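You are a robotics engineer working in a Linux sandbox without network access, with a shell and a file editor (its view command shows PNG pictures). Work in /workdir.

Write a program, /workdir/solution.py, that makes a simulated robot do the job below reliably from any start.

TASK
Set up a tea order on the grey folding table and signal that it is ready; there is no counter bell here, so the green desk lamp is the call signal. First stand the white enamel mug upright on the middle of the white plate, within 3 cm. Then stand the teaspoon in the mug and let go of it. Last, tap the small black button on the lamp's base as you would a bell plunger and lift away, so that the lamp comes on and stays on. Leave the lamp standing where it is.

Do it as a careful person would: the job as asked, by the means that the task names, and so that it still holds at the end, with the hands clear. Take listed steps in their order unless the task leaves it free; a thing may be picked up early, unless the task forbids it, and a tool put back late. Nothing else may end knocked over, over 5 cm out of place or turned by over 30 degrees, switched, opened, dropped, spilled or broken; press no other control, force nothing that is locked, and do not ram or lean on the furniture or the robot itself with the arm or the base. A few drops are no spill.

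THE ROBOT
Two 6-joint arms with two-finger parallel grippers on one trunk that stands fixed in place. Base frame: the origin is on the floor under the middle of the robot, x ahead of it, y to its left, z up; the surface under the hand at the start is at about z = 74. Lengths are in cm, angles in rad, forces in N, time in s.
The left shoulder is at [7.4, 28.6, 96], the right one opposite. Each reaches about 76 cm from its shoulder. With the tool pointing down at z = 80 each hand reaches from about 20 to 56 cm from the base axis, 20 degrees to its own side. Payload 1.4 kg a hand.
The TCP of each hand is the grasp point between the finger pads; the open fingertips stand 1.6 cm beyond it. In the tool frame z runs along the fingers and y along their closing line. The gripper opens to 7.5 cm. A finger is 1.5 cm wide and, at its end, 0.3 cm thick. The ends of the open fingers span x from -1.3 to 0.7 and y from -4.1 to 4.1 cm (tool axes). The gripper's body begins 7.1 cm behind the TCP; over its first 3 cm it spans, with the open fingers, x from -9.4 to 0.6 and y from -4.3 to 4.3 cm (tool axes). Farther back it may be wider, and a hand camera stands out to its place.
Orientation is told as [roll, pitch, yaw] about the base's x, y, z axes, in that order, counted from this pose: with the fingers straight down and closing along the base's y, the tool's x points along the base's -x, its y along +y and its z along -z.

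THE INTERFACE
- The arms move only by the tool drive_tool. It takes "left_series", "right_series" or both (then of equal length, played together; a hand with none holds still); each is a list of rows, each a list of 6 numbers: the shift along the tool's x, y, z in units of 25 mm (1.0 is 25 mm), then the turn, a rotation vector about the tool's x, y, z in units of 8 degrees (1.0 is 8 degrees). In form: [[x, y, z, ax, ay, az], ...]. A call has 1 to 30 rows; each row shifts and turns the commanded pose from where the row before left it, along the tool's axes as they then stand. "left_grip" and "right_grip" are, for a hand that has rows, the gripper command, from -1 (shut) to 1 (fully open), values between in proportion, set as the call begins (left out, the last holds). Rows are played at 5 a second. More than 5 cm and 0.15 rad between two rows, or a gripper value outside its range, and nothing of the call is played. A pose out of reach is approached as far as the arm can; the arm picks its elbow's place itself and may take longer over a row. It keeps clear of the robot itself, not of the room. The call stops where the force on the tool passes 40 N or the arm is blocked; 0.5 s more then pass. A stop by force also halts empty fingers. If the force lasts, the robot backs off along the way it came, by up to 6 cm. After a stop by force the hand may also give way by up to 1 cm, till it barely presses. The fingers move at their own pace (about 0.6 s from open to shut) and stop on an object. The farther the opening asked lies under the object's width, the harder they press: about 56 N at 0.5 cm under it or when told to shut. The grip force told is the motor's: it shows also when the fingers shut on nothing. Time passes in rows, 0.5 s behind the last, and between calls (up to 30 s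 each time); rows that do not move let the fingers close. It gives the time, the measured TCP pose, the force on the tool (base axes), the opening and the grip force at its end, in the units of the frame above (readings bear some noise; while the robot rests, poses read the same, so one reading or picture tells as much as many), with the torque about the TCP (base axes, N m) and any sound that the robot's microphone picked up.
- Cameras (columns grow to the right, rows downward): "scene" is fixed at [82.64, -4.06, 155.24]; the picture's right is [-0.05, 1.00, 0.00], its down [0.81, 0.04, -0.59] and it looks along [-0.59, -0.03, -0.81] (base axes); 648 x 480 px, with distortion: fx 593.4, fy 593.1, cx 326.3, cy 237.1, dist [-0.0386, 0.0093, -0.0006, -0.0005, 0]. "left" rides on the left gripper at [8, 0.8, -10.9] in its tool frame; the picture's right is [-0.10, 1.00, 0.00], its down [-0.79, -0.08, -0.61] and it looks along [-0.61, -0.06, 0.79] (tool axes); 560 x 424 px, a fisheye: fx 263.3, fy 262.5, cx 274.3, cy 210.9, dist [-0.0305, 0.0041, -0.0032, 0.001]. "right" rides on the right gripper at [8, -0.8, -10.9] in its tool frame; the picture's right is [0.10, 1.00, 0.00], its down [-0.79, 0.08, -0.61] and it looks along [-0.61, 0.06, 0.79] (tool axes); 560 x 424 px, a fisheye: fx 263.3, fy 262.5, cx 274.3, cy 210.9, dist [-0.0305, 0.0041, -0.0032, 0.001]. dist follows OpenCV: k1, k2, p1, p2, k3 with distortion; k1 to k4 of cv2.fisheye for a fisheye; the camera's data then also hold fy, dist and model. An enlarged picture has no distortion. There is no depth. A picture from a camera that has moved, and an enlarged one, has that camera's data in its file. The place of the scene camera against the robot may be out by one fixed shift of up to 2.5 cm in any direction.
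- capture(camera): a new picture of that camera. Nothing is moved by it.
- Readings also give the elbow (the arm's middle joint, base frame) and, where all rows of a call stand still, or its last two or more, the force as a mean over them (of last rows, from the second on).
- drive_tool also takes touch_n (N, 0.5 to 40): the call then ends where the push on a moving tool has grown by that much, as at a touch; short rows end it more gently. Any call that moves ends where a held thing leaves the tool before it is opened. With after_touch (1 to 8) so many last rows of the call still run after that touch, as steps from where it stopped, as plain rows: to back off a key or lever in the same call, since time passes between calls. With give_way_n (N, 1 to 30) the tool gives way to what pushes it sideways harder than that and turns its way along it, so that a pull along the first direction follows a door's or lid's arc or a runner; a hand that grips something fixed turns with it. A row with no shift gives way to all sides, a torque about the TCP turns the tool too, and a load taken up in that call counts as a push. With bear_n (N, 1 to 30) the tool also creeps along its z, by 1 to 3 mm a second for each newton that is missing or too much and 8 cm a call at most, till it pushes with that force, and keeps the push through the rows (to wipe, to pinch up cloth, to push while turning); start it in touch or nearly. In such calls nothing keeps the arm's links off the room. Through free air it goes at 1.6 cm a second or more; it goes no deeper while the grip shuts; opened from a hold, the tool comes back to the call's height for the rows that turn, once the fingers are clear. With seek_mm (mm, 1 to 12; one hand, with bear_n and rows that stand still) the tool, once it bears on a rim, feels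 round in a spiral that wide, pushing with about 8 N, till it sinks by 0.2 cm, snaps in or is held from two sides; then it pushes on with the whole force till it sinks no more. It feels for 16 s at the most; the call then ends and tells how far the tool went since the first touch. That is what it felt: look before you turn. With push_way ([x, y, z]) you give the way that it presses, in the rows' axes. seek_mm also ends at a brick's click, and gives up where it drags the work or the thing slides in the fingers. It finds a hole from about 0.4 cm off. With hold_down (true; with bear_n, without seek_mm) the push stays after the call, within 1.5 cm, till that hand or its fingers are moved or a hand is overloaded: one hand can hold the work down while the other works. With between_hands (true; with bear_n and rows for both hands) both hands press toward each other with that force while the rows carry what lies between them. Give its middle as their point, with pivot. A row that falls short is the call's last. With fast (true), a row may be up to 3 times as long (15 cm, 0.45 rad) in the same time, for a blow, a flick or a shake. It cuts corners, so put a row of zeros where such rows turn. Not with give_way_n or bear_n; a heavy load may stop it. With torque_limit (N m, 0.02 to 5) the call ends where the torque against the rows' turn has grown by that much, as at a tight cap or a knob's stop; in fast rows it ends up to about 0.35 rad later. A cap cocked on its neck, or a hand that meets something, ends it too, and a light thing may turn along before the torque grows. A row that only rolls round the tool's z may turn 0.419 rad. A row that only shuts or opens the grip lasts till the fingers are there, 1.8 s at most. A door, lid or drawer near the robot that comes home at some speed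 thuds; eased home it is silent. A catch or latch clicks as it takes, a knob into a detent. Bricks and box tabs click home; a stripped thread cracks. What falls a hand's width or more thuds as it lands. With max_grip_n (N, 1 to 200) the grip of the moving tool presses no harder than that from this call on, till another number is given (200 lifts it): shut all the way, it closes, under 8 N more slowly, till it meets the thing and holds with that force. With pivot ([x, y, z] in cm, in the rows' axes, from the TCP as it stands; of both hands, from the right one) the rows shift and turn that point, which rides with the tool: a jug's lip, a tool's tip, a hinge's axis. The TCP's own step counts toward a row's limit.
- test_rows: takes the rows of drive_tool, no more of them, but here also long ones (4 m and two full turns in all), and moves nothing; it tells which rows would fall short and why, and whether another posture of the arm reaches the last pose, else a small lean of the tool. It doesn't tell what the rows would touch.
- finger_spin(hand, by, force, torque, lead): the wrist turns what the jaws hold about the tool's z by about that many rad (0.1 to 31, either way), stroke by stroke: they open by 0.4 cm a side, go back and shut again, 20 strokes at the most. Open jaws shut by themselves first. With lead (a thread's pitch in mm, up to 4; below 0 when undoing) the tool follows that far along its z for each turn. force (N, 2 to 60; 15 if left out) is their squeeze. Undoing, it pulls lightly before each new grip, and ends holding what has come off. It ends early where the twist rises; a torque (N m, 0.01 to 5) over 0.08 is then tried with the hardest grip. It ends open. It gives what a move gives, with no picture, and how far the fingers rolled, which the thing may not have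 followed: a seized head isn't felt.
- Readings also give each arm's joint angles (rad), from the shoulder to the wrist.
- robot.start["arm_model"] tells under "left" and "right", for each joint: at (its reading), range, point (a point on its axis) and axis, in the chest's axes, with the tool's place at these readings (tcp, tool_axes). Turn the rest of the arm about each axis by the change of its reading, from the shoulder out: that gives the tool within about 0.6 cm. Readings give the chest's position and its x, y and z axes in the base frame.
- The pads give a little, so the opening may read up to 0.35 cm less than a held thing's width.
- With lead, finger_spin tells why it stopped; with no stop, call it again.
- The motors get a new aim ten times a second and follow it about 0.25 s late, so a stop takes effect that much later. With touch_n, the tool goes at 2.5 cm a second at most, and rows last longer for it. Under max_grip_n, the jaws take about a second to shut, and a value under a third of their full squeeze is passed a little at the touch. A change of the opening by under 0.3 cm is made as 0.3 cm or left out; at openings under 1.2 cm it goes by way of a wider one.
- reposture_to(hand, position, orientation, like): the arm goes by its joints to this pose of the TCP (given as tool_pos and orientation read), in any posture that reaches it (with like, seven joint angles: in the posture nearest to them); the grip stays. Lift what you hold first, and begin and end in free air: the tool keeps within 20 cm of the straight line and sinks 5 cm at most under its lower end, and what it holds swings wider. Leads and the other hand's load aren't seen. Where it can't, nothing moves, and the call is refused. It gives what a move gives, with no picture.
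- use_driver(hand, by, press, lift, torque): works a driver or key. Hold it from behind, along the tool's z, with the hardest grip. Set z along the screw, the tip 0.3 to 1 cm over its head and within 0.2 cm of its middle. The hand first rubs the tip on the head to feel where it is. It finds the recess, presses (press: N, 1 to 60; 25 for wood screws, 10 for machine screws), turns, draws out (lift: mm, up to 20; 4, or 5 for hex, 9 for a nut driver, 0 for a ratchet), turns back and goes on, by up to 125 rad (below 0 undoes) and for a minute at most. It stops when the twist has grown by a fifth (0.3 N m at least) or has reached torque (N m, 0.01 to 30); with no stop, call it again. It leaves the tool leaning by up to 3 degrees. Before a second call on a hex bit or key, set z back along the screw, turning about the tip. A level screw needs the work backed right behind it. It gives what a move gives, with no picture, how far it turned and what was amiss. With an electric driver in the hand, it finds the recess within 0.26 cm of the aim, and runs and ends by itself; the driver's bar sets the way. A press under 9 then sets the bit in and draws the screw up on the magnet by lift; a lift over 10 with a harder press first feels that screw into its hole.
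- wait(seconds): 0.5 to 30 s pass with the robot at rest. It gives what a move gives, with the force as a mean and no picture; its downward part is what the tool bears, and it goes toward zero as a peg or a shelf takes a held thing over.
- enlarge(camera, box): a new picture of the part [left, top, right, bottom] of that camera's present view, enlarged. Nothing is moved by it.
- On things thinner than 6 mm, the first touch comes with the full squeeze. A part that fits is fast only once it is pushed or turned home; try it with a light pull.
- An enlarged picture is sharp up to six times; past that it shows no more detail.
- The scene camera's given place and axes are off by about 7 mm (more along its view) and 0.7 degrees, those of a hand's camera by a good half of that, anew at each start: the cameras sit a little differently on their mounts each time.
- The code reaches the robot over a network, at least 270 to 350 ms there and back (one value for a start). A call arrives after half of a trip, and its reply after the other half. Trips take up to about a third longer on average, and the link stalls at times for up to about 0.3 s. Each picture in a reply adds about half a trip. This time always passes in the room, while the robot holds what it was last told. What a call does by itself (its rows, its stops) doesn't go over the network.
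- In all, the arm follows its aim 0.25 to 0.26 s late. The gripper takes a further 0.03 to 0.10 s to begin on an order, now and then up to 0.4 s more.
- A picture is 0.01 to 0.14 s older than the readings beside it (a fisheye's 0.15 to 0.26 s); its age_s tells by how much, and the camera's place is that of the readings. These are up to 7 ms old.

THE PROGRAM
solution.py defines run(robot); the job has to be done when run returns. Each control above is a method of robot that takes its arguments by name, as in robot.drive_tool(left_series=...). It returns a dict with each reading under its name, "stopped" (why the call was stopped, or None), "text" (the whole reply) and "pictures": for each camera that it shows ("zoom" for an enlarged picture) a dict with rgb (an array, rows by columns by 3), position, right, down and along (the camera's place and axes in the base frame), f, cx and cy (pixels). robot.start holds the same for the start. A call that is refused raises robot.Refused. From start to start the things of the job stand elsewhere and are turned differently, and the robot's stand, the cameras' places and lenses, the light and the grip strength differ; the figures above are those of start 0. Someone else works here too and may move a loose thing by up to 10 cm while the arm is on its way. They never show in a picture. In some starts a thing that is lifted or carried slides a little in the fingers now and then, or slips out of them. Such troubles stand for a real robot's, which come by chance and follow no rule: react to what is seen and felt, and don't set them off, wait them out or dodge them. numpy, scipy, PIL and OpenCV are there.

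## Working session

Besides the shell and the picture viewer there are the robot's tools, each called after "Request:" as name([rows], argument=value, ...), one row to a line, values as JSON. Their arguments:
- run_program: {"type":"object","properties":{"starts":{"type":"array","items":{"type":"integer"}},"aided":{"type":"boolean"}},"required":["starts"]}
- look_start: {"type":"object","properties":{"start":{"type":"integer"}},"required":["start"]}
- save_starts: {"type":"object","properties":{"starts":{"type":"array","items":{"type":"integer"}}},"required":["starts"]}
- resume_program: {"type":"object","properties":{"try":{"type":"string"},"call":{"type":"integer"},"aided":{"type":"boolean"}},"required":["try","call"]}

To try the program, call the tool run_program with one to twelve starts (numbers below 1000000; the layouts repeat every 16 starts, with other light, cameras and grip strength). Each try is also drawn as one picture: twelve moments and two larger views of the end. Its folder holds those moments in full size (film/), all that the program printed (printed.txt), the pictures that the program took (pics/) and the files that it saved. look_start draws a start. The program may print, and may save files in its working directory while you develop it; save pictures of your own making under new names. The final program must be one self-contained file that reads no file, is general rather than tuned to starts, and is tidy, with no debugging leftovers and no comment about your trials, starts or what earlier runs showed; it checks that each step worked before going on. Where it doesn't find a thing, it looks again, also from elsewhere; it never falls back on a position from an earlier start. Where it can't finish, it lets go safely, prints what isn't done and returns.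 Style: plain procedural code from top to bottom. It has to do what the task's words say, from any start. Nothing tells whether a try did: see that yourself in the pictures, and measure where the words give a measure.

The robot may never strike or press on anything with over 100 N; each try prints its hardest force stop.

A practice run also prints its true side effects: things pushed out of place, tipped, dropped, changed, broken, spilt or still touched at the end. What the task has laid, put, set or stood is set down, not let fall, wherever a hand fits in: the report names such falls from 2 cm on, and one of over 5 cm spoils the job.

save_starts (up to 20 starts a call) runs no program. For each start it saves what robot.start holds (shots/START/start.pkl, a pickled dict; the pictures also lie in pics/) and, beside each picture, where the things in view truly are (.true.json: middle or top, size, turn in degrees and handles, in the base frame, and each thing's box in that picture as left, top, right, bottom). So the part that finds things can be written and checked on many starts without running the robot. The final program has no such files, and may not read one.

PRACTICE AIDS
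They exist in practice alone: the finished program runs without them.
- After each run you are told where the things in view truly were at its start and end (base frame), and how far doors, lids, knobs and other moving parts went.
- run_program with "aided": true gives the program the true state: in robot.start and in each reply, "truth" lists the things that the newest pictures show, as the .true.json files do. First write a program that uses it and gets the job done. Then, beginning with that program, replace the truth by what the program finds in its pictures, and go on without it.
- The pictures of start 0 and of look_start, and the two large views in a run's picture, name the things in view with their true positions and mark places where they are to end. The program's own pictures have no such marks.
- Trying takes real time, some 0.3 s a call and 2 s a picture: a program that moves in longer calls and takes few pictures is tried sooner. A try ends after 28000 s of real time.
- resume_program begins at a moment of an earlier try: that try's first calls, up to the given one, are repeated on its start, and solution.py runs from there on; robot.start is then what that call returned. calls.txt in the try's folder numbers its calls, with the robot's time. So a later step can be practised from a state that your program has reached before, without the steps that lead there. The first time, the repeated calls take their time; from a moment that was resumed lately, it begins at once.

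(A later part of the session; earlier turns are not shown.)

```bash
cd /workdir && sed -n 1060,1590p solution.py
```

```text
    """The best grip of a kind, and its cost."""
    grips, cost = kind(job['world'])
    cost += np.abs(grips[:, 3] - heading_from_shoulder(hand, grips[:, :3])) / 80
    for poses in (drawn_back(grips, 6.0), drawn_back(grips, 3.0), grips, lifted(grips, job['world'])):
        cost += tightness(job, hand, poses, MUG_OPENING, touching=('mug', 'handle'))
    return grips[cost.argmin()], cost.min()


def choose_nearer_place(job, hand, grip):
    """The shift that takes the mug to a free place where it is easy to grip from above."""
    world = job['world']
    distance, turned = grid([5, 8, 11, 14, 17], [-30, -15, 0, 15, 30]).T
    shifts = -distance[:, None] * level(heading_from_shoulder(hand, world['mug']) + turned)
    cost = distance / 5 + np.abs(turned) / 40
    cost += tightness(job, hand, grip + np.c_[shifts, 0 * shifts], MUG_OPENING, touching=('mug', 'handle'))
    gaps = gaps_to_things(world['mug'] - 6.5 * UP + np.linspace(0.25, 1, 4)[:, None, None] * shifts, world)
    cost += (np.maximum(7.0 - np.minimum(gaps['plate'], gaps['foot']), 0) ** 2).sum(0)
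    cost += [choose_mug_grip(dict(job, world=dict(world, mug=world['mug'] + by)), hand, mug_grips)[1] for by in shifts]
    return shifts[cost.argmin()]


def hold_mug(job, hand, rim):
    """Note how a mug with this rim sits in the hand."""
    pose = where(job, hand)
    P, R, tilt = pose[:3], axes_of(pose), turn([rim[3], rim[4], 0])
    job['hold'] = (rim[:3] - P) @ R, tilt @ UP @ R
    ring = 3.3 * level(np.arange(0, 360, 45))
    balls = rim[:3] + np.vstack([ring - 0.8 * UP, ring - 6.8 * UP]) @ tilt.T
    job['load'][hand] = list(np.c_[(balls - P) @ R, np.ones(16)])


def held_rim(job, pose):
    centre, axis = (axes_of(pose) @ part for part in job['hold'])
    return np.r_[pose[:3] + centre, -np.arcsin(axis[1]), np.arcsin(axis[0])]


def check_mug_hold(job, hand, pics):
    """Measure how the mug sits in the hand; it may have slid down and swung about the fingers."""
    rim, grip = held_rim(job, where(job, hand)), where(job, hand)[:3]
    hinge = level(heading_of(rim[:3] - grip) + 90)
    fits = []
    for slid, swung in grid([0, 0.9, 1.8, 2.7], [0, 0.2, 0.4, -0.2]):
        start = np.r_[grip + turn(swung * hinge) @ (rim[:3] - slid * UP - grip), rim[3:] + swung * hinge[:2]]
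        fits.append(fit_rim(pics, 'mug', start, np.array([0.7, 0.7, 0.7, 0.05, 0.05]))[:2])
        if len(fits) == 1 and fits[0][1].max() > 0.55:
            break
    found, shares = max(fits, key=lambda fit: (fit[1] ** 2).sum() - 0.02 * np.linalg.norm(fit[0][:3] - rim[:3]))
    if (shares ** 2).sum() > 0.45 ** 2:
        hold_mug(job, hand, found)


def grasp_mug(job, hand, grip):
    """Close the fingers on the mug and lift it just off the table. Gives the pose in which it was gripped."""
    world, seen = job['world'], job['world']['mug']
    course = [shifted(grip, t * (world['plate'] - seen) * [1, 1, 0] + up * UP) for t in (0, 0.5, 1) for up in (0, 8)]
    look_at(job, OTHER[hand], (seen + world['plate']) / 2, 44, 75 if hand == 'left' else -75, 25, course)
    travel(job, hand, drawn_back(grip, 6.0), MUG_OPENING)
    rim = relocate(job, 'mug', all_views(job))
    if rim is None or np.linalg.norm(rim[:2] - seen[:2]) > 1.2:
        raise Setback('the mug is no longer where it was')
    grip = shifted(grip, world['mug'] - seen)
    settle(job, hand, drawn_back(grip, 4.5), 0.3)
    if ease_to(job, hand, grip, 22) > 1.2:
        raise Setback('the fingers met something at the mug')
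    hold_mug(job, hand, rim)
    job['handle in hand'] = world['handle'] - grip[3]
    check_still_held(job, hand, 'mug', set_fingers(job, hand, 0.0))
    del world['mug']
    job['mark'].pop('mug', None)
    settle(job, hand, shifted(grip, 1.5 * UP), 0.7)
    return grip


def check_still_held(job, hand, name, stopped):
    if stopped or opening_of(job, hand) < EMPTY:
        raise Setback('the %s did not come along: %s' % (name, stopped or 'the fingers are empty'))


def pose_over_plate(job, hand):
    """The pose that has the held mug at carrying height over the plate's middle, turned only as the arm needs."""
    pose, turns = where(job, hand), np.arange(-90, 91, 10)
    handle = level(pose[3] + job['handle in hand'])
    foot = (foot_of(held_rim(job, pose)) + MIDDLE_TOWARD_HANDLE * handle - pose[:3]) @ axes_of(pose)
    poses = poses_with(foot, np.r_[job['world']['plate'][:2], TABLE + CARRY_HEIGHT], pose[3] + turns, pose[4])
    down = shifted(poses, (PLATE_FLOOR - CARRY_HEIGHT) * UP)
    cost = np.abs(turns) / 30 + sum(tightness(job, hand, p, 1.0) for p in (down, drawn_back(down, 6)))
    return poses[cost.argmin()]


def carry_mug(job, hand):
    """Take the mug over the plate in short legs, each begun only when it hangs high enough. Gives the last pose."""
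    for _ in range(20):
        start, goal = where(job, hand), pose_over_plate(job, hand)
        if np.linalg.norm(goal[:3] - start[:3]) < 1.0:
            return goal
        legs = [np.r_[start[:2], goal[2], start[3:]]]
        if start[2] > goal[2] - 0.7:
            legs.extend(chain(hand, clear_way(job, hand, legs[0], goal, 1.0), 1.6)[:4])
        check_still_held(job, hand, 'mug', move(job, hand, *legs))
        pics = all_views(job)
        check_mug_hold(job, hand, pics)
        if short_of(job, hand, goal) < 2.0:
            relocate(job, 'plate', pics)
    raise Setback('the mug could not be brought over the plate')


def set_mug_down(job, hand, above):
    """Lower the mug from a pose until it rests on what is under it, and let go."""
    foot = foot_of(held_rim(job, above))
    off_middle = off_plate_middle(job['world'], foot)
    under = np.interp(off_middle, [2.5, 6.0, 14.0, 14.5], [PLATE_FLOOR, RIM['plate'][1], RIM['plate'][1], 0])
    lead = feel_down(job, hand, shifted(above, (TABLE + under - foot[2]) * UP), under + 1.0)
    move(job, hand, shifted(where(job, hand), 0.6 * lead * UP))
    release_mug(job, hand)


def release_mug(job, hand):
    foot = foot_of(held_rim(job, where(job, hand)))
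    on_plate = off_plate_middle(job['world'], foot) < 12
    job['world']['mug'] = np.r_[foot[:2], TABLE + on_plate * PLATE_FLOOR + RIM['mug'][1]]
    job['world']['handle'] = where(job, hand)[3] + job['handle in hand']
    let_go(job, hand, MUG_OPENING, 6.0)


def move_mug(job, hand):
    """Take the mug to the plate or, if it stands too far off or under the lamp for that, first to a nearer place."""
    grip, cost = choose_mug_grip(job, hand, mug_grips)
    loop, loop_cost = choose_mug_grip(job, hand, loop_grips)
    if min(cost, loop_cost) > 30:
        raise Setback('the hand has no room at the mug')
    if cost < loop_cost + 6:
        up = lifted(grip, job['world']) - grip
        check_still_held(job, hand, 'mug', move(job, hand, grasp_mug(job, hand, grip) + up, step=0.8))
        check_mug_hold(job, hand, all_views(job))
        set_mug_down(job, hand, carry_mug(job, hand))
    else:
        by = choose_nearer_place(job, hand, loop)
        above = shifted(grasp_mug(job, hand, loop), by + 2.0 * UP)
        check_still_held(job, hand, 'mug', move(job, hand, above, step=0.8))
        set_mug_down(job, hand, above)


def mug_off_middle(world):
    return off_plate_middle(world, world['mug'] + MIDDLE_TOWARD_HANDLE * level(world['handle']))


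def stand_mug_on_plate(job):
    world = job['world']
    hand = 'right' if world['mug'][1] + world['plate'][1] < 16 else 'left'
    for attempt in range(9):
        try:
            travel(job, OTHER[hand], REST[OTHER[hand]])
            inspect_mug(job, hand)
            if mug_off_middle(world) < (NEAR_MIDDLE if attempt < 2 else FAR_OFF_MIDDLE):
                return
            move_mug(job, hand)
        except Setback as setback:
            print('Trying the mug again:', setback)
            if not job['load'][hand]:
                move(job, hand, drawn_back(where(job, hand), 3.0))
            elif opening_of(job, hand) < EMPTY:
                release_mug(job, hand)
            else:
                set_mug_down(job, hand, where(job, hand))
    raise Setback('the mug does not stand on the middle of the plate')


# ---------------------------------------------------------------- step 2: the teaspoon into the mug

def look_for_spoon(job, hand, target, distance, reach, turns):
    """Look at a place from several sides. Gives the likeliest spoon, and how well the two best views show it."""
    heading = heading_from_shoulder(hand, target)
    pics = [look_at(job, hand, target, distance, heading + turned, 0) for turned in turns]
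    spoon, scores = find_spoon(pics, job['world'], target, reach)
    return spoon, np.sort(scores)[-2:]


def inspect_spoon(job, hand):
    """Look at the lying spoon from close by; if it is not there, search round the plate and then farther off."""
    world = job['world']
    last, plate = world['spoon'][:3], world['plate']
    for target, distance, reach in ((last, 22, 14), (plate, 26, 18), (last, 36, 26), ((last + plate) / 2, 42, 36)):
        spoon, scores = look_for_spoon(job, hand, target, distance, reach, (25, -20))
        sure = scores.min() > 0.35 and distance < 25 and np.linalg.norm(spoon[:2] - target[:2]) < 6
        if scores.max() > SPOON_SHOWS and not sure:
            spoon, scores = look_for_spoon(job, hand, spoon[:3], 21, 9, (-45, 0, 45))
        if scores.min() > SPOON_SHOWS:
            world['spoon'] = spoon
            return
    raise Setback('the teaspoon is not to be seen')


def spoon_grips(world):
    """Poses that pinch the lying spoon's handle with the fingers slanted toward its bowl, and how awkward each is.

    The outer finger is raised a little, so that it cannot catch on the table's edge.
    """
    spoon = world['spoon']
    along, slant, flip = grid(np.arange(-2, 3), np.arange(-25, 51, 5), [0, 1]).T
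    place, heading = spoon[:3] + (SPOON_GRIP + along[:, None]) * level(spoon[3]), wrap(spoon[3] + 180 * flip)
    place[:, 2] = ground_under(world, place)
    middle = world['plate'] if off_plate_middle(world, spoon) < RIM['plate'][0] else WORK_AREA
    roll = EDGE_ROLL * np.sign(level(heading + 90) @ (spoon[:3] - middle))
    poses = poses_with(FINGERTIP, place, heading, slant * (1 - 2 * flip), roll)
    return poses, np.abs(slant - 25) / 20 + np.interp(along, [-2, -1, 0, 1, 2], [4, 1.2, 0, 0.7, 3])


def spoon_in_tool(pose, world):
    """The middle, direction and upper side of the lying spoon, in the axes of a pose."""
    (centre,), (along,), (face,) = at_rest(world, world['spoon'][None])
    return np.array([centre - pose[:3], along, face]) @ axes_of(pose)


def poses_in_mug(job, hand, hold, start, headings=range(-170, 171, 10)):
    """Poses that stand a spoon, held in this way, bowl down in the mug, and how awkward each is from a start."""
    centre, along, _ = hold
    heading, lean, raised = grid(headings, np.arange(10, 41, 5), [0.3, 1.5]).T
    slant = np.degrees(np.arctan2(-along[0], along[2]))
    tip, way = centre + SPOON_HALF * along, np.sign(slant)
    length = np.linalg.norm(tip - FINGERTIP)
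    depth = np.minimum(RIM['mug'][1] - MUG_FLOOR - raised, length * np.cos(np.radians(lean)) - 1.5)
    place = job['world']['mug'] + (way * lean / 20)[:, None] * level(heading) - depth[:, None] * UP
    poses = poses_with(tip, place, heading, way * lean - slant)
    cost = np.abs(lean - 22) / 12 + 1.5 * (raised - 0.3)
    for p in (poses, shifted(poses, SPOON_DIP * UP), drawn_back(poses, 5.0)):
        cost += tightness(job, hand, p, 2.0)
    start, above = unwound(hand, start), unwound(hand, shifted(poses, SPOON_DIP * UP))
    for p in np.linspace(start, above, 6)[1:-1]:
        cost += 30 * np.maximum(0.05 - solve_arm(hand, p[:, :3], axes_of(p))[0], 0)
    return poses, cost + np.abs(above[:, 3] - start[3]) / 200


def choose_spoon_grip(job, hand):
    """The grip from which this hand can best go on to stand the spoon in the mug: its cost, pose and opening."""
    job, best = with_other_at_rest(job, hand), (30.0, None, None)
    world = job['world']
    for opening in SPOON_OPENINGS:
        grips, cost = spoon_grips(world)
        from_rim = off_plate_middle(world, grips[:, :3] + axes_of(grips) @ FINGERTIP) - RIM['plate'][0]
        cost += 2 * (SPOON_OPENINGS[0] - opening) + 30 * (np.abs(from_rim + 0.4) < opening / 2 + 0.6)
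        for poses in (grips, shifted(grips, 4.0 * UP)):
            cost += np.where(from_rim < 0, tightness(job, hand, poses, opening, touching=('table', 'plate')),
                             tightness(job, hand, poses, opening, touching=('table',)))
        for i in np.argsort(cost):
            if cost[i] < best[0]:
                onward = poses_in_mug(job, hand, spoon_in_tool(grips[i], world), shifted(grips[i], 4.0 * UP))[1]
                best = min(best, (cost[i] + onward.min(), grips[i], opening), key=lambda choice: choice[0])
    return best


def hold_spoon(job, hand, hold):
    job['hold'] = hold
    job['load'][hand] = [(*(hold[0] + place * hold[1]), 1.2) for place in (2.0, 4.0, 6.0)]


def touch_down_at_spoon(job, hand, pose, opening):
    """Hover over a pose at the spoon, correct it by a last look, and sink until the fingertips press lightly.

    Gives the corrected pose, and how far the command has run ahead of the hand.
    """
    world, seen = job['world'], job['world']['spoon']
    travel(job, hand, shifted(pose, 4.0 * UP), opening)
    spoon, scores = refine_spoon([take(job, hand)], world, seen)
    if scores[0] < SPOON_SHOWS:
        raise Setback('the teaspoon is no longer where it was')
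    world['spoon'], turned = spoon, spoon[3] - seen[3]
    pose = np.r_[spoon[:3] + turn(np.radians(turned) * UP) @ (pose[:3] - seen[:3]), pose[3] + turned, pose[4:]]
    settle(job, hand, shifted(pose, 2.0 * UP), 0.2)
    return pose, feel_down(job, hand, pose, 1.8)


def slide_spoon_clear(job, hand):
    """Set the shut fingertips in the bowl of a spoon that lies too tight for a grip, and draw it toward free table."""
    world = job['world']
    bowl = world['spoon'][:3] + SPOON_BOWL * level(world['spoon'][3])
    bowl[2] = ground_under(world, bowl) + 0.3
    ways = 6.0 * level(np.arange(0, 360, 20))
    places = [world['plate'][:2], world['lamp'][:2], job['spoon home'][:2]]
    to_plate, to_lamp, to_home = cdist(places, (bowl + ways)[:, :2])
    way = ways[(np.minimum(np.minimum(to_plate, to_lamp), 17) - 0.5 * to_home).argmax()]
    poses = poses_with(FINGERTIP, bowl, *grid(np.arange(-90, 91, 15), [0, 15]).T)
    touch_down_at_spoon(job, hand, poses[tightness(job, hand, poses, 0.0, touching=('table',)).argmin()], 0.0)
    move(job, hand, shifted(where(job, hand), way), step=0.6)
    move(job, hand, shifted(where(job, hand), 6.0 * UP))
    world['spoon'][:3] += way


def grasp_spoon(job, hand, grip, opening):
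    grip, lead = touch_down_at_spoon(job, hand, grip, opening)
    stopped = set_fingers(job, hand, 0.0)
    if stopped or opening_of(job, hand) > 1.2:
        let_go(job, hand, opening, 6.0)
        raise Setback('the fingers met something other than the teaspoon')
    job['picked'] = pose = where(job, hand)
    hold_spoon(job, hand, spoon_in_tool(np.r_[pose[:2], grip[2], pose[3:]], job['world']))
    check_still_held(job, hand, 'teaspoon', move(job, hand, shifted(pose, (4.0 + lead) * UP), step=1.0))


def check_spoon_hold(job, hand, pic):
    """Measure in a side view how the spoon sits in the hand; it may have slid along or swung about the fingers."""
    pose = where(job, hand)
    P, R = pose[:3], axes_of(pose)
    centre, along, face = job['hold']
    tries = grid(np.arange(-2, 3.1, 0.5), np.arange(-1.5, 1.51, 0.03), np.arange(-1, 1.1, 0.25))
    swing = Rotation.from_rotvec(tries[:, 1:2] * [0, 1, 0])
    holds = np.array([FINGERTIP + swing.apply(centre - FINGERTIP + tries[:, :1] * along + tries[:, 2:] * face),
                      swing.apply(along), swing.apply(face)])
    scores, plain = spoon_scores([pic], P + holds[0] @ R.T, holds[1] @ R.T, holds[2] @ R.T)
    scores = scores[0] * (0.7 + 0.3 * plain[0])
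    best = (scores - np.abs(tries) @ [0.02, 0.12, 0.03]).argmax()
    if scores[best] > 0.35:
        hold_spoon(job, hand, holds[:, best])


def aim_spoon(job, hand):
    """Bring the spoon over the mug while the other hand watches. Gives the pose at which to let go."""
    watcher = OTHER[hand]
    poses, cost = poses_in_mug(job, hand, job['hold'], where(job, hand))
    goal = poses[cost.argmin()]
    travel(job, hand, shifted(goal, SPOON_DIP * UP))
    natural = heading_from_shoulder(watcher, job['world']['mug'])
    side = natural + (goal[3] - natural) % 180 - 90
    look_at(job, watcher, job['world']['mug'] + 8.5 * UP, 28, side, 25, [goal, drawn_back(goal, 5.0)])
    for _ in range(4):
        check_still_held(job, hand, 'teaspoon', move(job, hand, shifted(goal, SPOON_DIP * UP)))
        pics = all_views(job)
        if relocate(job, 'mug', pics) is None or mug_off_middle(job['world']) > FAR_OFF_MIDDLE:
            raise Setback('the mug is not where it was stood')
        check_spoon_hold(job, hand, next(pic for pic in pics if pic['camera'] == watcher))
        poses, cost = poses_in_mug(job, hand, job['hold'], where(job, hand), goal[3] + np.arange(-30, 31, 10))
        goal = poses[(cost + np.abs(poses[:, 3:5] - goal[3:5]).sum(1) / 20).argmin()]
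        if (np.abs(wrap(shifted(goal, SPOON_DIP * UP) - where(job, hand))) < [1.2, 1.2, 1.5, 4, 4, 4]).all():
            break
    return goal


def put_spoon_in(job, hand):
    """Lower the spoon into the mug and let go; if it meets the rim, lift it and aim again."""
    for _ in range(3):
        goal = aim_spoon(job, hand)
        check_still_held(job, hand, 'teaspoon', move(job, hand, shifted(goal, (SPOON_DIP - 1.5) * UP)))
        if ease_to(job, hand, goal, 12) < 3.0:
            let_go(job, hand, 2.4, 5.0)
            return
        move(job, hand, shifted(goal, SPOON_DIP * UP))
    raise Setback('the teaspoon does not go into the mug')


def lay_spoon_back(job, hand):
    """Lay a spoon that is still held down where it was taken; one that has slipped out is expected under the hand."""
    if opening_of(job, hand) > EMPTY:
        travel(job, OTHER[hand], REST[OTHER[hand]])
        travel(job, hand, shifted(job['picked'], 5.0 * UP))
        feel_down(job, hand, job['picked'], 0.4)
        let_go(job, hand, 2.4, 5.0)
    else:
        job['load'][hand] = []
        job['world']['spoon'][:2] = where(job, hand)[:2] + (axes_of(where(job, hand)) @ job['hold'][0])[:2]


def spoon_stands(job, hand, likely):
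    """Look into the mug from several sides, and tell whether the spoon stands in it."""
    world, pics = job['world'], []
    world['spoon stands'] = True
    travel(job, OTHER[hand], REST[OTHER[hand]])
    for turned in (-15, 35, 10, -45):
        pics.append(look_at(job, hand, world['mug'], 24, heading_from_shoulder(hand, world['mug']) + turned, 0))
        if len(pics) > 1 and relocate(job, 'mug', pics[-2:]) is not None:
            shows = standing_spoon_shows(pics[-2:], world['mug'])
            if shows > (0.22 if likely else 0.34):
                relocate(job, 'plate', pics[-2:])
                return True
    del world['spoon stands']
    return False


def best_spoon_grip(job, favoured=None):
    """The hand that takes the spoon best, and its grip's cost, pose and opening."""
    grips = {hand: choose_spoon_grip(job, hand) for hand in REST}
    far = {hand: np.linalg.norm(job['world']['spoon'][:3] - SHOULDER[hand]) for hand in REST}
    hand = min(REST, key=lambda hand: grips[hand][0] + far[hand] / 100 - 1.5 * (hand == favoured))
    return (hand, *grips[hand])


def stand_spoon_in_mug(job):
    world = job['world']
    world['spoon'] = find_spoon(recorrected(job, job['pics']), world, WORK_AREA, 36)[0]
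    job['spoon home'], hand, unseen = world['spoon'].copy(), None, False
    for _ in range(12):
        hand = OTHER[hand] if unseen else best_spoon_grip(job)[0]
        unseen, put_in = True, False
        try:
            travel(job, OTHER[hand], REST[OTHER[hand]])
            inspect_spoon(job, hand)
            unseen = False
            hand, cost, grip, opening = best_spoon_grip(job, hand)
            travel(job, OTHER[hand], REST[OTHER[hand]])
            if cost > 12:
                slide_spoon_clear(job, hand)
                continue
            grasp_spoon(job, hand, grip, opening)
            put_spoon_in(job, hand)
            put_in = True
        except Setback as setback:
            print('Trying the teaspoon again:', setback)
            if job['load'][hand]:
                lay_spoon_back(job, hand)
        stands = spoon_stands(job, OTHER[hand], put_in)
        if mug_off_middle(world) > FAR_OFF_MIDDLE:
            world.pop('spoon stands', None)
            stand_mug_on_plate(job)
            stands = stands and spoon_stands(job, OTHER[hand], True)
        if stands:
            return
    raise Setback('the teaspoon does not stand in the mug')


# ---------------------------------------------------------------- step 3: the button

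def choose_tap(job, hand):
    """The pose in which the shut fingertips rest on the button."""
    button = job['world']['button']
    turned, pitch = grid(np.arange(-90, 91, 10), np.arange(10, 56, 5)).T
    poses = poses_with(FINGERTIP_EDGE, button, heading_from_shoulder(hand, button) + turned, pitch)
    cost = np.abs(turned) / 60 + np.abs(pitch - 15) / 12
    for p in (poses, shifted(poses, HOVER * UP)):
        cost += tightness(job, hand, p, 0.0, touching=('foot', 'table'))
    return poses[cost.argmin()]


def measure_button(job, hand):
    """The top of the button as the hand close by sees it; the width of its collar tells how far away it is."""
    pic = take(job, hand)
    spot = find_button(pic, job['world']['button'], 3.5)
    if spot is None:
        raise Setback('the button is not where it was')
    u, v = np.clip(project(pic, spot), 45, np.array(pic['maps'].shape[1::-1]) - 45).astype(int).tolist()
    raw = job['robot'].enlarge(camera=hand, box=[u - 44, v - 33, u + 44, v + 33])['pictures']['zoom']
    zoom = corrected(prepare(raw, hand, job['reading']), job['errors'])
    ray = spot - zoom['position']
    across, steps = unit(np.cross(ray, UP)), np.linspace(-1.7, 1.7, 341)
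    X = spot + steps[:, None, None] * unit(np.cross(across, ray)) + steps[:, None] * across
    green = at_pixels(zoom['maps'], project(zoom, X))[..., 2]
    labels = cv2.connectedComponents((green < 0.6 * np.percentile(green, 70)).astype(np.uint8))[1]
    widths = (labels == labels[170, 170]).sum(1)
    widest = (widths > 0.97 * widths.max())[:, None] & (labels == labels[170, 170])
    farther = COLLAR_WIDTH / (0.01 * widths.max())
    if abs(farther - 1) > 0.15:
        return spot + CAP_HEIGHT * UP
    return zoom['position'] + farther * (X[widest].mean(0) - zoom['position']) + CAP_HEIGHT * UP


def hover_over_button(job, hand):
    """Bring the shut fingertips over the button. Gives the pose in which they would rest on it."""
    tap = choose_tap(job, hand)
    travel(job, hand, shifted(tap, (HOVER + 1.0) * UP), 0.0)
    move(job, hand, shifted(tap, HOVER * UP))
    return shifted(tap, measure_button(job, hand) - job['world']['button'])


def tap_button(job, hand, tap, force):
    """One stroke down onto the button and up again. Tells whether the lamp came on."""
    dark = glow(all_views(job), job['world']['lamp'])
    move(job, hand, shifted(tap, 1.8 * UP))
    settle(job, hand, shifted(tap, 1.0 * UP), 0.12)
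    heights = np.r_[np.linspace(0.6, -0.2 * force, 7), 0.0, 2.0]
    play(job, hand, rows_through(job, hand, shifted(np.tile(tap, (9, 1)), heights[:, None] * UP)),
         touch_n=force, after_touch=2)
    move(job, hand, shifted(tap, HOVER * UP))
    rise = np.percentile(glow(all_views(job), job['world']['lamp']) - dark, 70, axis=1)
    return rise.max() > 0.2


def inspect_lamp(job, hand):
    """Look at the button from close by; if it is not there, find the lamp anew from farther off."""
    world = job['world']
    for turned in (0, -30, 30):
        heading = heading_from_shoulder(hand, world['button']) + turned
        if sight_button(job, look_at(job, hand, world['button'], 22, heading, 15), 3.0):
            calibrate(job)
            note_marks(job)
            return
        look_at(job, hand, world['button'], 38, heading, 25)
        place_lamp(job, all_views(job))
    raise Setback('the button is not to be seen')


def switch_lamp_on(job):
    hand = 'left' if job['world']['button'][1] > -8 else 'right'
    for beyond, force in ((-0.2, 10), (0.4, 12), (-0.7, 12), (-0.2, 16), (0.4, 16), (-0.7, 16)):
        try:
            travel(job, OTHER[hand], REST[OTHER[hand]])
            inspect_lamp(job, hand)
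            tap = hover_over_button(job, hand)
            if tap_button(job, hand, shifted(tap, beyond * level(tap[3])), force):
                return
        except Setback as setback:
            print('Trying the button again:', setback)
    raise Setback('the lamp does not come on')


def new_job(robot):
    return {'robot': robot, 'reading': robot.start, 'world': {}, 'load': {'left': [], 'right': []},
            'errors': {name: 0 * sizes for name, sizes in ERROR_SIZES.items()},
            'sights': [], 'marks': np.zeros((0, 2)), 'mark': {}}


def run(robot):
    job = new_job(robot)
    left_to_do = ['mug on the plate', 'teaspoon in the mug', 'lamp on']
    try:
        survey(job)
        for step in (stand_mug_on_plate, stand_spoon_in_mug, switch_lamp_on):
            step(job)
            print('Done:', left_to_do.pop(0))
    except (Setback, robot.Refused) as setback:
        print('Not done: %s (%s)' % (', '.join(left_to_do), setback))
    for hand in REST:
        try:
            if job['load'][hand]:
                pose = where(job, hand)
                ease_to(job, hand, shifted(pose, (TABLE - pose[2]) * UP), 10)
                let_go(job, hand, MUG_OPENING, 6.0)
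            travel(job, hand, REST[hand])
        except (Setback, robot.Refused) as setback:
            print('The %s hand stays where it is: %s' % (hand, setback))
```

```bash
cd /workdir && cat > dev/ends.py <<'EOF'
import sys, glob
from PIL import Image, ImageDraw
runs = sorted(sum((glob.glob('runs/%s_start*' % r) for r in sys.argv[1:]), []))
W, H = 380, 280
cols = 4
sheet = Image.new('RGB', (W * cols, H * ((len(runs) + cols - 1) // cols)))
for i, r in enumerate(runs):
    im = Image.open(sorted(glob.glob(r + '/film/*'))[-1]).convert('RGB').crop((130, 60, 590, 400)).resize((W, H), Image.LANCZOS)
    ImageDraw.Draw(im).text((4, 4), r.split('/')[-1], fill=(255, 255, 0))
    sheet.paste(im, (W * (i % cols), H * (i // cols)))
sheet.save('pics/ends.png')
EOF
python3 dev/ends.py 027; sed -n 30,100p runs/027_start115/calls.txt | cut -c1-170
```

```text
30 64.5 s capture
31 66.5 s drive_tool
32 68.4 s drive_tool
33 68.7 s capture
34 69.3 s capture
35 69.8 s capture
36 71.8 s drive_tool
37 73.1 s drive_tool
38 75.9 s drive_tool
39 77.2 s drive_tool
40 79.2 s drive_tool
41 80.5 s drive_tool
42 81.7 s drive_tool
43 83.8 s drive_tool
44 84.1 s capture
45 84.7 s capture
46 85.2 s capture
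47 86.9 s drive_tool
48 87.3 s capture
49 87.8 s capture
50 88.3 s capture
51 90.6 s drive_tool
52 91.0 s capture
53 91.5 s capture
54 92.0 s capture
55 94.3 s drive_tool
56 94.7 s capture
57 95.2 s capture
58 95.8 s capture
59 98.1 s drive_tool
60 98.4 s capture
61 99.0 s capture
62 99.5 s capture
63 102.3 s drive_tool
64 103.7 s drive_tool
65 104.8 s drive_tool
66 105.8 s drive_tool
67 106.9 s drive_tool
68 107.9 s drive_tool
69 109.2 s drive_tool
70 110.5 s drive_tool
71 112.3 s drive_tool
72 114.6 s drive_tool
73 118.6 s drive_tool
74 119.0 s capture
75 122.2 s drive_tool
76 124.1 s drive_tool
77 124.5 s capture
78 127.7 s drive_tool
79 128.0 s capture
80 132.6 s drive_tool
81 132.9 s capture
82 135.6 s drive_tool
83 137.4 s drive_tool
84 137.8 s capture
85 138.3 s capture
86 138.8 s capture
87 140.5 s drive_tool
88 143.4 s drive_tool
89 145.2 s drive_tool
90 146.5 s drive_tool
91 147.8 s drive_tool
92 149.0 s drive_tool
93 150.9 s drive_tool
94 151.2 s capture
95 151.8 s capture
96 152.3 s capture
97 154.0 s drive_tool
98 154.4 s capture
99 154.9 s capture
100 155.4 s capture
```

View /workdir/pics/ends.png

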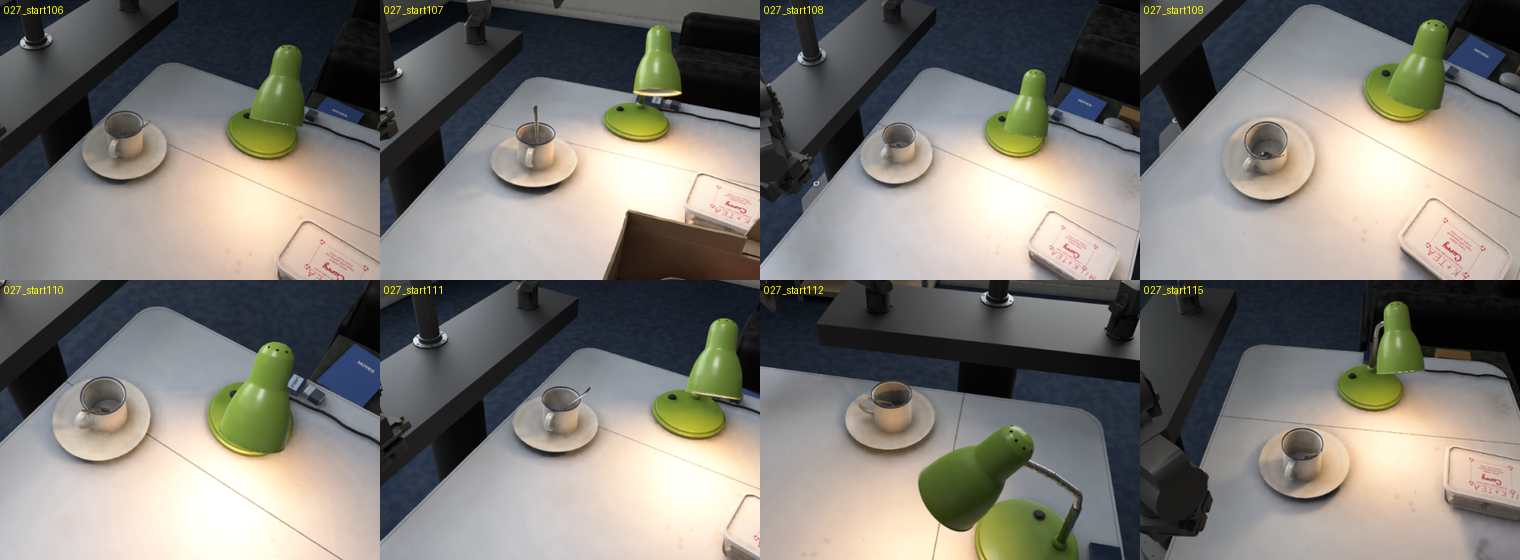

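```bash
cd /workdir && cp solution.py solution_final_v1.py && cat dev/build.py && cat dev/tr.py && cat dev/sum.py && python3 dev/build.py
```

```text
import glob,sys,re
parts=[open(f).read().rstrip('\n') for f in sorted(glob.glob('/workdir/src/[0-9]_*.py'))]
s='\n\n\n'.join(parts)+'\n'
if 'final' in sys.argv:
    s=re.sub(r'(?m)^ *note\(.*\n','',s); s=re.sub(r'\n{4,}','\n\n\n',s)
else:
    s+=open('/workdir/dev/tail.py').read()
    for a in sys.argv[1:]: s+='\n'+open(a).read()
compile(s,'solution.py','exec'); open('/workdir/solution.py','w').write(s); print(len(s.splitlines()),'lines')
from load import *
import sys
# python3 dev/tr.py run a b names : one line per move with true places
d=sys.argv[1]; d=sorted(glob.glob('/workdir/runs/'+d+'*'))[0]; s,log=pickle.load(open(d+'/log.pkl','rb')); a,b=int(sys.argv[2]),int(sys.argv[3]); names=sys.argv[4].split(',')
for k in range(a,min(b,len(log))+1):
    n,kk,r=log[k-1]
    if n!='drive_tool': continue
    h='left' if 'left_series' in kk else 'right'
    o=' '.join('%s%s y%d t%d'%(nm[0],t['centre'],t.get('yaw',0),t.get('tilt',0)) for nm in names for t in r.get('truth',[]) if nm in t['name'])
    print(k,h[0],len(kk[h+'_series']),' '.join('%.1f'%x for x in read_pose(r,h)),'o%.2f'%r[h+'_opening'],'F',np.round(r[h+'_contact_force']).astype(int).tolist(),'STOP' if r['stopped'] else '',''.join(r['text'].split('heard')[1:]),o.replace(', ',' '))
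import sys,glob,pickle,re,numpy as np
for d in sorted(sum([glob.glob('/workdir/runs/'+a+'*') for a in sys.argv[1].split(',')],[])):
    print('==',d.split('/')[-1])
    pat=sys.argv[2] if len(sys.argv)>2 else '.'
    for l in open(d+'/notes.txt').read().replace(']\nheard','] heard').split('\n'):
        if re.search(pat,l) and not re.match(r'\[\d+\] (left|right|scene|world) ',l): print(l[:170])
1653 lines
```

Request:
run_program(starts=[115], aided=true)

```text
start 115: the program ran to its end; ended at 301 s after 177 calls; force stops 0; side effects: none; picture: runs/028_start115/film.png
truly, at the start (base frame, cm): enamel mug middle [64.5, -9.0, 78.0], turned -90.0 degrees; side plate middle [44.8, -12.8, 75.0], turned -88.0 degrees; teaspoon middle [36.1, 5.5, 74.7], turned 46.0 degrees; lamp button middle [54.2, 17.3, 76.6], slid to -0.0 (shut 0.0, open 0.3); lamp gooseneck middle [60.7, 13.2, 96.7], turned to -0.0 degrees (shut -70.0, open 70.0); lamp neck middle [59.5, 18.7, 91.3], turned to 0.2 degrees (shut -35.0, open 30.0); lamp shade middle [62.7, 6.4, 97.9], turned to 0.0 degrees (shut -50.0, open 40.0); desk lamp middle [59.2, 15.3, 80.8], turned -90.0 degrees
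truly, at the end (base frame, cm): enamel mug middle [45.2, -13.3, 78.6], turned -85.0 degrees; side plate middle [44.8, -12.8, 75.0], turned -88.0 degrees; teaspoon middle [46.3, -13.5, 80.5], turned 115.0 degrees; lamp button middle [54.2, 17.3, 76.6], slid to -0.0 (shut 0.0, open 0.3); lamp neck middle [59.4, 18.8, 91.3], turned to 0.3 degrees (shut -35.0, open 30.0); packet of labels middle [60.8, 28.6, 74.6], turned -90.0 degrees; lamp gooseneck middle [60.7, 13.2, 96.7], turned to -0.0 degrees (shut -70.0, open 70.0)
truly, parts that move: lamp button slides from 0 (shut) to 3 (open) mm: -0 at the start, -0 to -0 on the way, -0 at the end; lamp gooseneck turns from -70 (shut) to 70 (open) degrees: -0 at the start, -0 to -0 on the way, -0 at the end; lamp neck turns from -35 (shut) to 30 (open) degrees: 0.2 at the start, 0.2 to 0.3 on the way, 0.3 at the end; lamp shade turns from -50 (shut) to 40 (open) degrees: 0 at the start, 0 to 0.1 on the way, 0.1 at the end
Done: mug on the plate
Done: teaspoon in the mug
Done: lamp on
```

```bash
cd /workdir && python3 dev/sum.py 028 | head -40; python3 dev/tr.py 028 31 125 mug,plate
```

```text
== 028_start115
[28] empty mug shows 0.05
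[28] mug stands [64.11, -7.6, 81.75] [44.32, -12.79, 75.9] 20.29
[28] costs 2.67 1.84
[28] watch [0.0, 0.0, 10.0] 0.7 7.93
[35] mug rim [0.15, -0.06, 0.16, 0.07, -0.02] [0.15, 0.54, 0.04]
[40] gripped [67.24, -10.15, 80.99, 50.0, 50.0, 0.0] [67.25, -9.79, 81.23, 50.22, 50.73, 0.83] 0.75 58.6
[46] hold [61.84, -8.58, 84.6, -0.03, 0.03] [-0.06, -0.07, -0.8, -0.13, -0.1] [0.03, 0.67, 0.11] 0.68
[50] hold [61.38, -8.79, 85.67, -0.17, -0.07] [0.12, 0.11, 0.1, 0.0, -0.0] [0.04, 0.71, 0.1] 0.68
[54] hold [56.06, -9.58, 86.71, -0.17, -0.08] [0.12, -0.2, 0.01, -0.0, -0.0] [0.28, 0.65, 0.12] 0.68
[58] hold [50.11, -10.3, 86.39, -0.17, -0.09] [0.15, -0.82, -0.41, -0.02, 0.01] [0.25, 0.64, 0.07] 0.62
[62] hold [43.91, -10.85, 86.3, -0.18, -0.07] [0.0, -0.45, 0.07, 0.0, 0.01] [0.17, 0.56, 0.12] 0.62
[62] plate rim [-0.1, 0.08, 0.11, 0.01, 0.01] [0.46, 0.46, 0.56]
[71] set down 1.29 [44.77, -11.9, 74.13] [44.31, -12.77, 75.9]
[79] mug rim [0.32, 2.26, -0.01, 0.02, -0.01] [0.46, 0.64]
[81] empty mug shows 0.09
[81] mug stands [45.02, -9.62, 82.62] [44.27, -12.78, 75.9] 2.65
[81] costs 0.14 2.72
[81] watch [0.0, 0.0, 10.0] 0.74 3.49
[92] gripped [43.06, -6.12, 80.64, 30.0, 10.0, 0.0] [43.32, -6.43, 80.55, 29.72, 10.23, -0.97] 0.8 59.2
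[98] hold [44.79, -11.06, 86.76, 0.02, -0.01] [0.8, 0.66, -0.16, -0.05, 0.07] [0.11, 0.57, 0.35] 0.75
[102] hold [44.63, -12.06, 86.01, -0.03, 0.06] [-0.04, -0.06, 0.08, 0.01, 0.01] [0.17, 0.64, 0.31] 0.75
[110] set down 1.21 [44.66, -12.0, 74.65] [44.27, -12.78, 75.9]
[120] empty mug shows 0.1
[120] mug stands [44.67, -12.0, 82.62] [44.29, -12.77, 75.9] 0.45
[120] spoon grip left 0.81 [33.76, 3.25, 75.35, -134.25, -25.0, -7.0] 3.0
[125] spoon [35.82, 5.26, 74.7, 46.25] [0.57, 0.63]
[125] spoon grip left 0.86 [33.91, 3.01, 75.35, -133.75, -25.0, -7.0] 3.0
[129] near spoon [36.07, 5.54, 74.7, 42.75] [0.24, 0.29, 0.0, -3.5] [0.36]
[137] gripped 1.32 [34.02, 3.42, 75.35, -137.25, -25.0, -7.0] [34.5, 2.8, 75.77, -137.44, -25.43, -4.99] 0.65
[139] watch [5.0, 15.0, 10.0] 1.9 3.7
[145] spoon hold [0.0, -0.06, 0.0] 0.46 0.77 [0.08, 0.2] 0.65
[145] above [46.46, -12.79, 95.7, -60.0, 41.11, 0.0] [46.34, -13.06, 95.92, -60.11, 44.55, -0.41] 0.47
[148] STOP stopped in row 2 (left hand): the force on the tool changed by as much as w
[148] down [46.46, -12.79, 85.2, -60.0, 41.11, 0.0] [46.41, -12.77, 85.18, -59.86, 40.92, 0.22]
[155] spoon shows 0.68
[163] collar [53.62, 17.32, 76.3] [53.6, 17.43, 76.19] 209 16.4
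[171] tapped [0.49, -0.02, 0.08] [-0.37, 0.24, 0.79, -0.03, -1.14, -0.24] ] heard: click
[175] rise [0.72, 0.7, 0.79]
31 r 5 64.8 -13.3 85.9 51.3 51.0 -3.0 o0.00 F [-2, 0, 1]   m[64.5 -9.0 78.0] y-90 t0 p[44.8 -12.8 75.0] y-88 t0
32 r 4 64.9 -13.3 85.9 51.2 51.3 -3.3 o3.60 F [1, -1, 2]   m[64.5 -9.0 78.0] y-90 t0 p[44.8 -12.8 75.0] y-88 t0
36 r 2 65.4 -12.8 84.0 50.7 51.0 -1.7 o3.60 F [-7, -1, 1]   m[64.5 -9.0 78.0] y-90 t0 p[44.8 -12.8 75.0] y-88 t0
37 r 2 65.6 -12.3 84.4 51.0 51.5 -2.6 o3.60 F [0, 0, -1]   m[64.5 -9.0 78.0] y-90 t0 p[44.8 -12.8 75.0] y-88 t0
38 r 6 68.0 -9.7 82.1 51.4 52.4 -3.3 o3.60 F [-8, -2, -1]   m[64.5 -9.0 78.0] y-90 t0 p[44.8 -12.8 75.0] y-88 t0
39 r 2 67.9 -9.7 81.7 51.0 51.5 -2.8 o3.60 F [-16, -3, 1]   m[64.5 -9.0 78.0] y-90 t0 p[44.8 -12.8 75.0] y-88 t0
40 r 4 67.9 -9.4 81.9 51.2 52.4 -1.9 o0.75 F [1, -1, 2]   m[64.8 -8.8 78.1] y-93 t2 p[44.8 -12.8 75.0] y-88 t0
41 r 2 67.7 -9.4 82.2 50.9 51.4 -1.8 o0.70 F [-9, -1, 0]   m[64.7 -8.7 78.3] y-93 t4 p[44.8 -12.8 75.0] y-88 t0
42 r 2 67.7 -9.8 82.5 51.2 50.8 -2.7 o0.70 F [6, 1, -1]   m[64.7 -9.1 78.4] y-93 t6 p[44.8 -12.8 75.0] y-88 t0
43 r 6 65.5 -10.7 84.5 50.5 49.1 -2.7 o0.68 F [14, 2, -2]   m[62.6 -10.2 80.2] y-93 t7 p[44.8 -12.8 75.0] y-88 t0
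47 r 2 65.1 -10.9 86.3 50.5 48.6 -2.5 o0.68 F [0, 0, -3]   m[62.2 -10.3 82.2] y-93 t7 p[44.8 -12.8 75.0] y-88 t0
51 r 6 59.7 -11.8 87.3 50.6 49.0 -2.9 o0.68 F [6, 2, -2]   m[56.9 -11.5 83.2] y-93 t8 p[44.8 -12.8 75.0] y-88 t0
55 r 6 53.6 -12.4 86.9 50.6 49.1 -3.0 o0.62 F [6, 1, -1]   m[51.0 -11.9 82.6] y-96 t9 p[44.8 -12.8 75.0] y-88 t0
59 r 6 47.2 -12.1 87.2 50.5 49.2 -2.8 o0.62 F [5, 1, -2]   m[44.6 -11.7 82.9] y-96 t9 p[44.8 -12.8 75.0] y-88 t0
63 r 4 47.3 -11.6 85.7 50.5 50.4 -3.1 o0.62 F [-1, -1, 2]   m[44.8 -11.1 81.5] y-96 t10 p[44.8 -12.8 75.0] y-88 t0
64 r 3 46.9 -11.7 84.4 50.5 48.9 -2.1 o0.62 F [-3, -2, 0]   m[44.4 -11.2 80.2] y-96 t9 p[44.8 -12.8 75.0] y-88 t0
65 r 2 47.0 -11.7 84.5 50.7 49.0 -2.2 o0.62 F [-3, -1, -2]   m[44.4 -11.2 80.3] y-96 t9 p[44.8 -12.8 75.0] y-88 t0
66 r 1 47.1 -11.5 84.2 50.4 49.1 -2.1 o0.62 F [-5, -3, 0]   m[44.5 -11.1 80.1] y-96 t9 p[44.8 -12.8 75.0] y-88 t0
67 r 1 47.4 -11.5 84.3 50.5 49.9 -2.8 o0.62 F [0, -1, 1]   m[44.9 -11.0 80.1] y-96 t10 p[44.8 -12.8 75.0] y-88 t0
68 r 1 47.2 -11.6 83.8 50.5 49.6 -2.5 o0.62 F [-4, -1, 0]   m[44.7 -11.1 79.6] y-96 t9 p[44.8 -12.8 75.0] y-88 t0
69 r 1 47.0 -11.6 83.5 50.6 49.2 -2.3 o0.62 F [-3, -1, 1]   m[44.5 -11.1 79.3] y-96 t9 p[44.8 -12.8 75.0] y-88 t0
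70 r 1 47.1 -11.6 83.3 50.6 49.2 -2.3 o0.62 F [0, -1, 3]   m[44.6 -11.1 79.2] y-95 t9 p[44.8 -12.8 75.0] y-88 t0
71 r 1 47.4 -11.4 83.4 50.4 50.3 -2.5 o0.62 F [0, 0, 3]   m[44.9 -10.8 79.2] y-96 t10 p[44.8 -12.8 75.0] y-88 t0
72 r 2 47.4 -11.4 83.4 50.4 50.4 -2.5 o0.62 F [0, 0, -2]   m[45.0 -10.8 79.2] y-96 t10 p[44.8 -12.8 75.0] y-88 t0
73 r 4 47.4 -11.4 83.4 50.5 50.1 -2.5 o3.62 F [0, 0, -2]   m[45.2 -11.1 78.6] y-99 t0 p[44.8 -12.8 75.0] y-88 t0
74 r 7 44.9 -14.7 87.3 50.5 50.3 -2.7 o3.62 F [3, 1, -1]   m[45.2 -11.1 78.6] y-99 t0 p[44.8 -12.8 75.0] y-88 t0
75 l 16 28.4 40.0 97.9 -1.1 10.2 -0.9 o0.00 F [2, 0, 2]   m[45.2 -11.1 78.6] y-99 t0 p[44.8 -12.8 75.0] y-88 t0
77 r 11 43.4 -12.1 94.8 11.9 12.1 -0.5 o3.62 F [-7, -3, -2]   m[45.2 -11.1 78.6] y-99 t0 p[44.8 -12.8 75.0] y-88 t0
78 r 4 43.4 -12.1 94.8 11.9 12.0 -0.5 o0.00 F [-5, -3, -1]   m[45.2 -11.1 78.6] y-99 t0 p[44.8 -12.8 75.0] y-88 t0
80 r 10 45.0 -10.6 94.5 63.9 11.1 -1.9 o0.00 F [-5, -4, -2]   m[45.2 -11.1 78.6] y-99 t0 p[44.8 -12.8 75.0] y-88 t0
82 l 15 38.8 10.5 101.2 -74.8 34.7 -0.5 o0.00 F [-4, 1, -2]   m[45.2 -11.1 78.6] y-99 t0 p[44.8 -12.8 75.0] y-88 t0
84 r 7 42.6 -6.0 87.1 31.9 12.1 -0.4 o0.00 F [0, 0, 2]   m[45.2 -11.1 78.6] y-99 t0 p[44.8 -12.8 75.0] y-88 t0
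85 r 4 42.5 -5.9 87.1 31.9 12.1 -0.4 o3.60 F [-1, -1, 2]   m[45.2 -11.1 78.6] y-99 t0 p[44.8 -12.8 75.0] y-88 t0
89 r 2 42.8 -6.0 85.2 31.8 12.1 -0.5 o3.60 F [-2, -1, 2]   m[45.2 -11.1 78.6] y-99 t0 p[44.8 -12.8 75.0] y-88 t0
90 r 6 43.2 -6.0 80.6 31.5 10.9 -0.9 o3.60 F [-2, -1, 0]   m[45.2 -11.1 78.6] y-99 t0 p[44.8 -12.8 75.0] y-88 t0
91 r 2 43.6 -5.7 80.7 31.5 12.1 -0.8 o3.60 F [-3, -1, 0]   m[45.2 -11.1 78.6] y-99 t0 p[44.8 -12.8 75.0] y-88 t0
92 r 4 43.8 -6.0 80.7 31.3 12.0 -1.7 o0.80 F [-1, 0, 2]   m[46.4 -11.0 78.9] y-84 t4 p[44.8 -12.8 75.1] y-88 t2
93 r 2 43.1 -5.8 81.3 31.7 10.6 -0.1 o0.75 F [-3, -2, -4]   m[45.6 -10.7 79.0] y-84 t6 p[44.8 -12.8 75.0] y-88 t0
94 r 2 43.3 -5.7 81.8 31.7 11.0 -0.3 o0.75 F [6, 3, -3]   m[45.7 -10.6 79.5] y-84 t6 p[44.8 -12.8 75.0] y-88 t0
95 r 6 43.4 -7.2 85.0 31.7 12.7 -0.6 o0.75 F [4, 2, -2]   m[45.8 -11.8 82.7] y-84 t4 p[44.8 -12.8 75.0] y-88 t0
99 r 4 42.4 -8.9 84.4 31.7 12.3 -0.8 o0.75 F [2, 2, -1]   m[44.8 -13.5 82.2] y-84 t4 p[44.8 -12.8 75.0] y-88 t0
103 r 4 43.1 -8.7 82.9 31.6 13.7 -0.9 o0.75 F [0, 1, 0]   m[45.6 -13.3 80.7] y-84 t3 p[44.8 -12.8 75.0] y-88 t0
104 r 3 42.6 -9.0 81.5 31.7 12.2 -0.9 o0.75 F [-3, -1, 0]   m[45.0 -13.6 79.3] y-84 t4 p[44.8 -12.8 75.0] y-88 t0
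105 r 2 42.5 -8.8 81.7 31.8 12.1 -0.8 o0.75 F [2, 2, -2]   m[45.1 -13.6 79.5] y-84 t4 p[44.8 -12.8 75.0] y-88 t0
106 r 1 42.6 -8.9 81.4 31.8 11.7 -0.8 o0.75 F [-6, -3, 0]   m[45.1 -13.6 79.2] y-84 t5 p[44.8 -12.8 75.0] y-88 t0
107 r 1 43.3 -8.4 81.3 31.7 13.6 -0.8 o0.75 F [-3, -1, 1]   m[45.8 -13.1 79.1] y-84 t3 p[44.8 -12.8 75.0] y-88 t0
108 r 1 43.0 -8.6 81.0 31.8 12.9 -0.9 o0.75 F [4, 2, 1]   m[45.5 -13.3 78.8] y-84 t4 p[44.8 -12.8 75.0] y-88 t0
109 r 1 43.0 -8.6 81.0 31.6 13.1 -0.9 o0.75 F [3, 3, 4]   m[45.5 -13.3 78.8] y-84 t4 p[44.8 -12.8 75.0] y-88 t0
110 r 1 43.0 -8.6 80.9 31.7 13.0 -0.9 o0.75 F [2, 2, 3]   m[45.5 -13.3 78.8] y-84 t3 p[44.8 -12.8 75.0] y-88 t0
111 r 2 42.9 -8.6 81.0 31.7 13.0 -1.0 o0.75 F [1, 1, 0]   m[45.5 -13.3 78.8] y-84 t3 p[44.8 -12.8 75.0] y-88 t0
112 r 4 42.5 -8.9 80.9 31.8 11.7 -0.9 o3.65 F [1, 0, 1]   m[45.2 -13.3 78.6] y-85 t0 p[44.8 -12.8 75.0] y-88 t0
113 r 7 41.1 -9.7 85.9 31.9 9.8 -0.8 o3.65 F [0, 1, -1]   m[45.2 -13.3 78.6] y-85 t0 p[44.8 -12.8 75.0] y-88 t0
114 l 15 28.1 39.6 98.0 -1.0 10.0 -0.5 o0.00 F [-3, -1, -3]   m[45.2 -13.3 78.6] y-85 t0 p[44.8 -12.8 75.0] y-88 t0
116 r 5 43.6 -11.8 94.5 11.8 11.7 -0.2 o3.65 F [2, 1, -1]   m[45.2 -13.3 78.6] y-85 t0 p[44.8 -12.8 75.0] y-88 t0
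117 r 4 43.6 -11.8 94.6 11.7 11.7 -0.3 o0.00 F [4, 1, 1]   m[45.2 -13.3 78.6] y-85 t0 p[44.8 -12.8 75.0] y-88 t0
119 r 10 44.6 -13.1 94.8 60.9 11.4 -2.5 o0.00 F [-1, -1, -1]   m[45.2 -13.3 78.6] y-85 t0 p[44.8 -12.8 75.0] y-88 t0
121 r 16 28.6 -46.5 97.8 2.0 11.3 -1.5 o0.00 F [-2, 3, -4]   m[45.2 -13.3 78.6] y-85 t0 p[44.8 -12.8 75.0] y-88 t0
122 l 17 37.0 5.7 84.9 -14.6 -0.2 -0.4 o0.00 F [-4, 4, 0]   m[45.2 -13.3 78.6] y-85 t0 p[44.8 -12.8 75.0] y-88 t0
124 l 9 36.4 4.4 84.7 -59.6 -0.5 -0.6 o0.00 F [-2, 2, 0]   m[45.2 -13.3 78.6] y-85 t0 p[44.8 -12.8 75.0] y-88 t0
```

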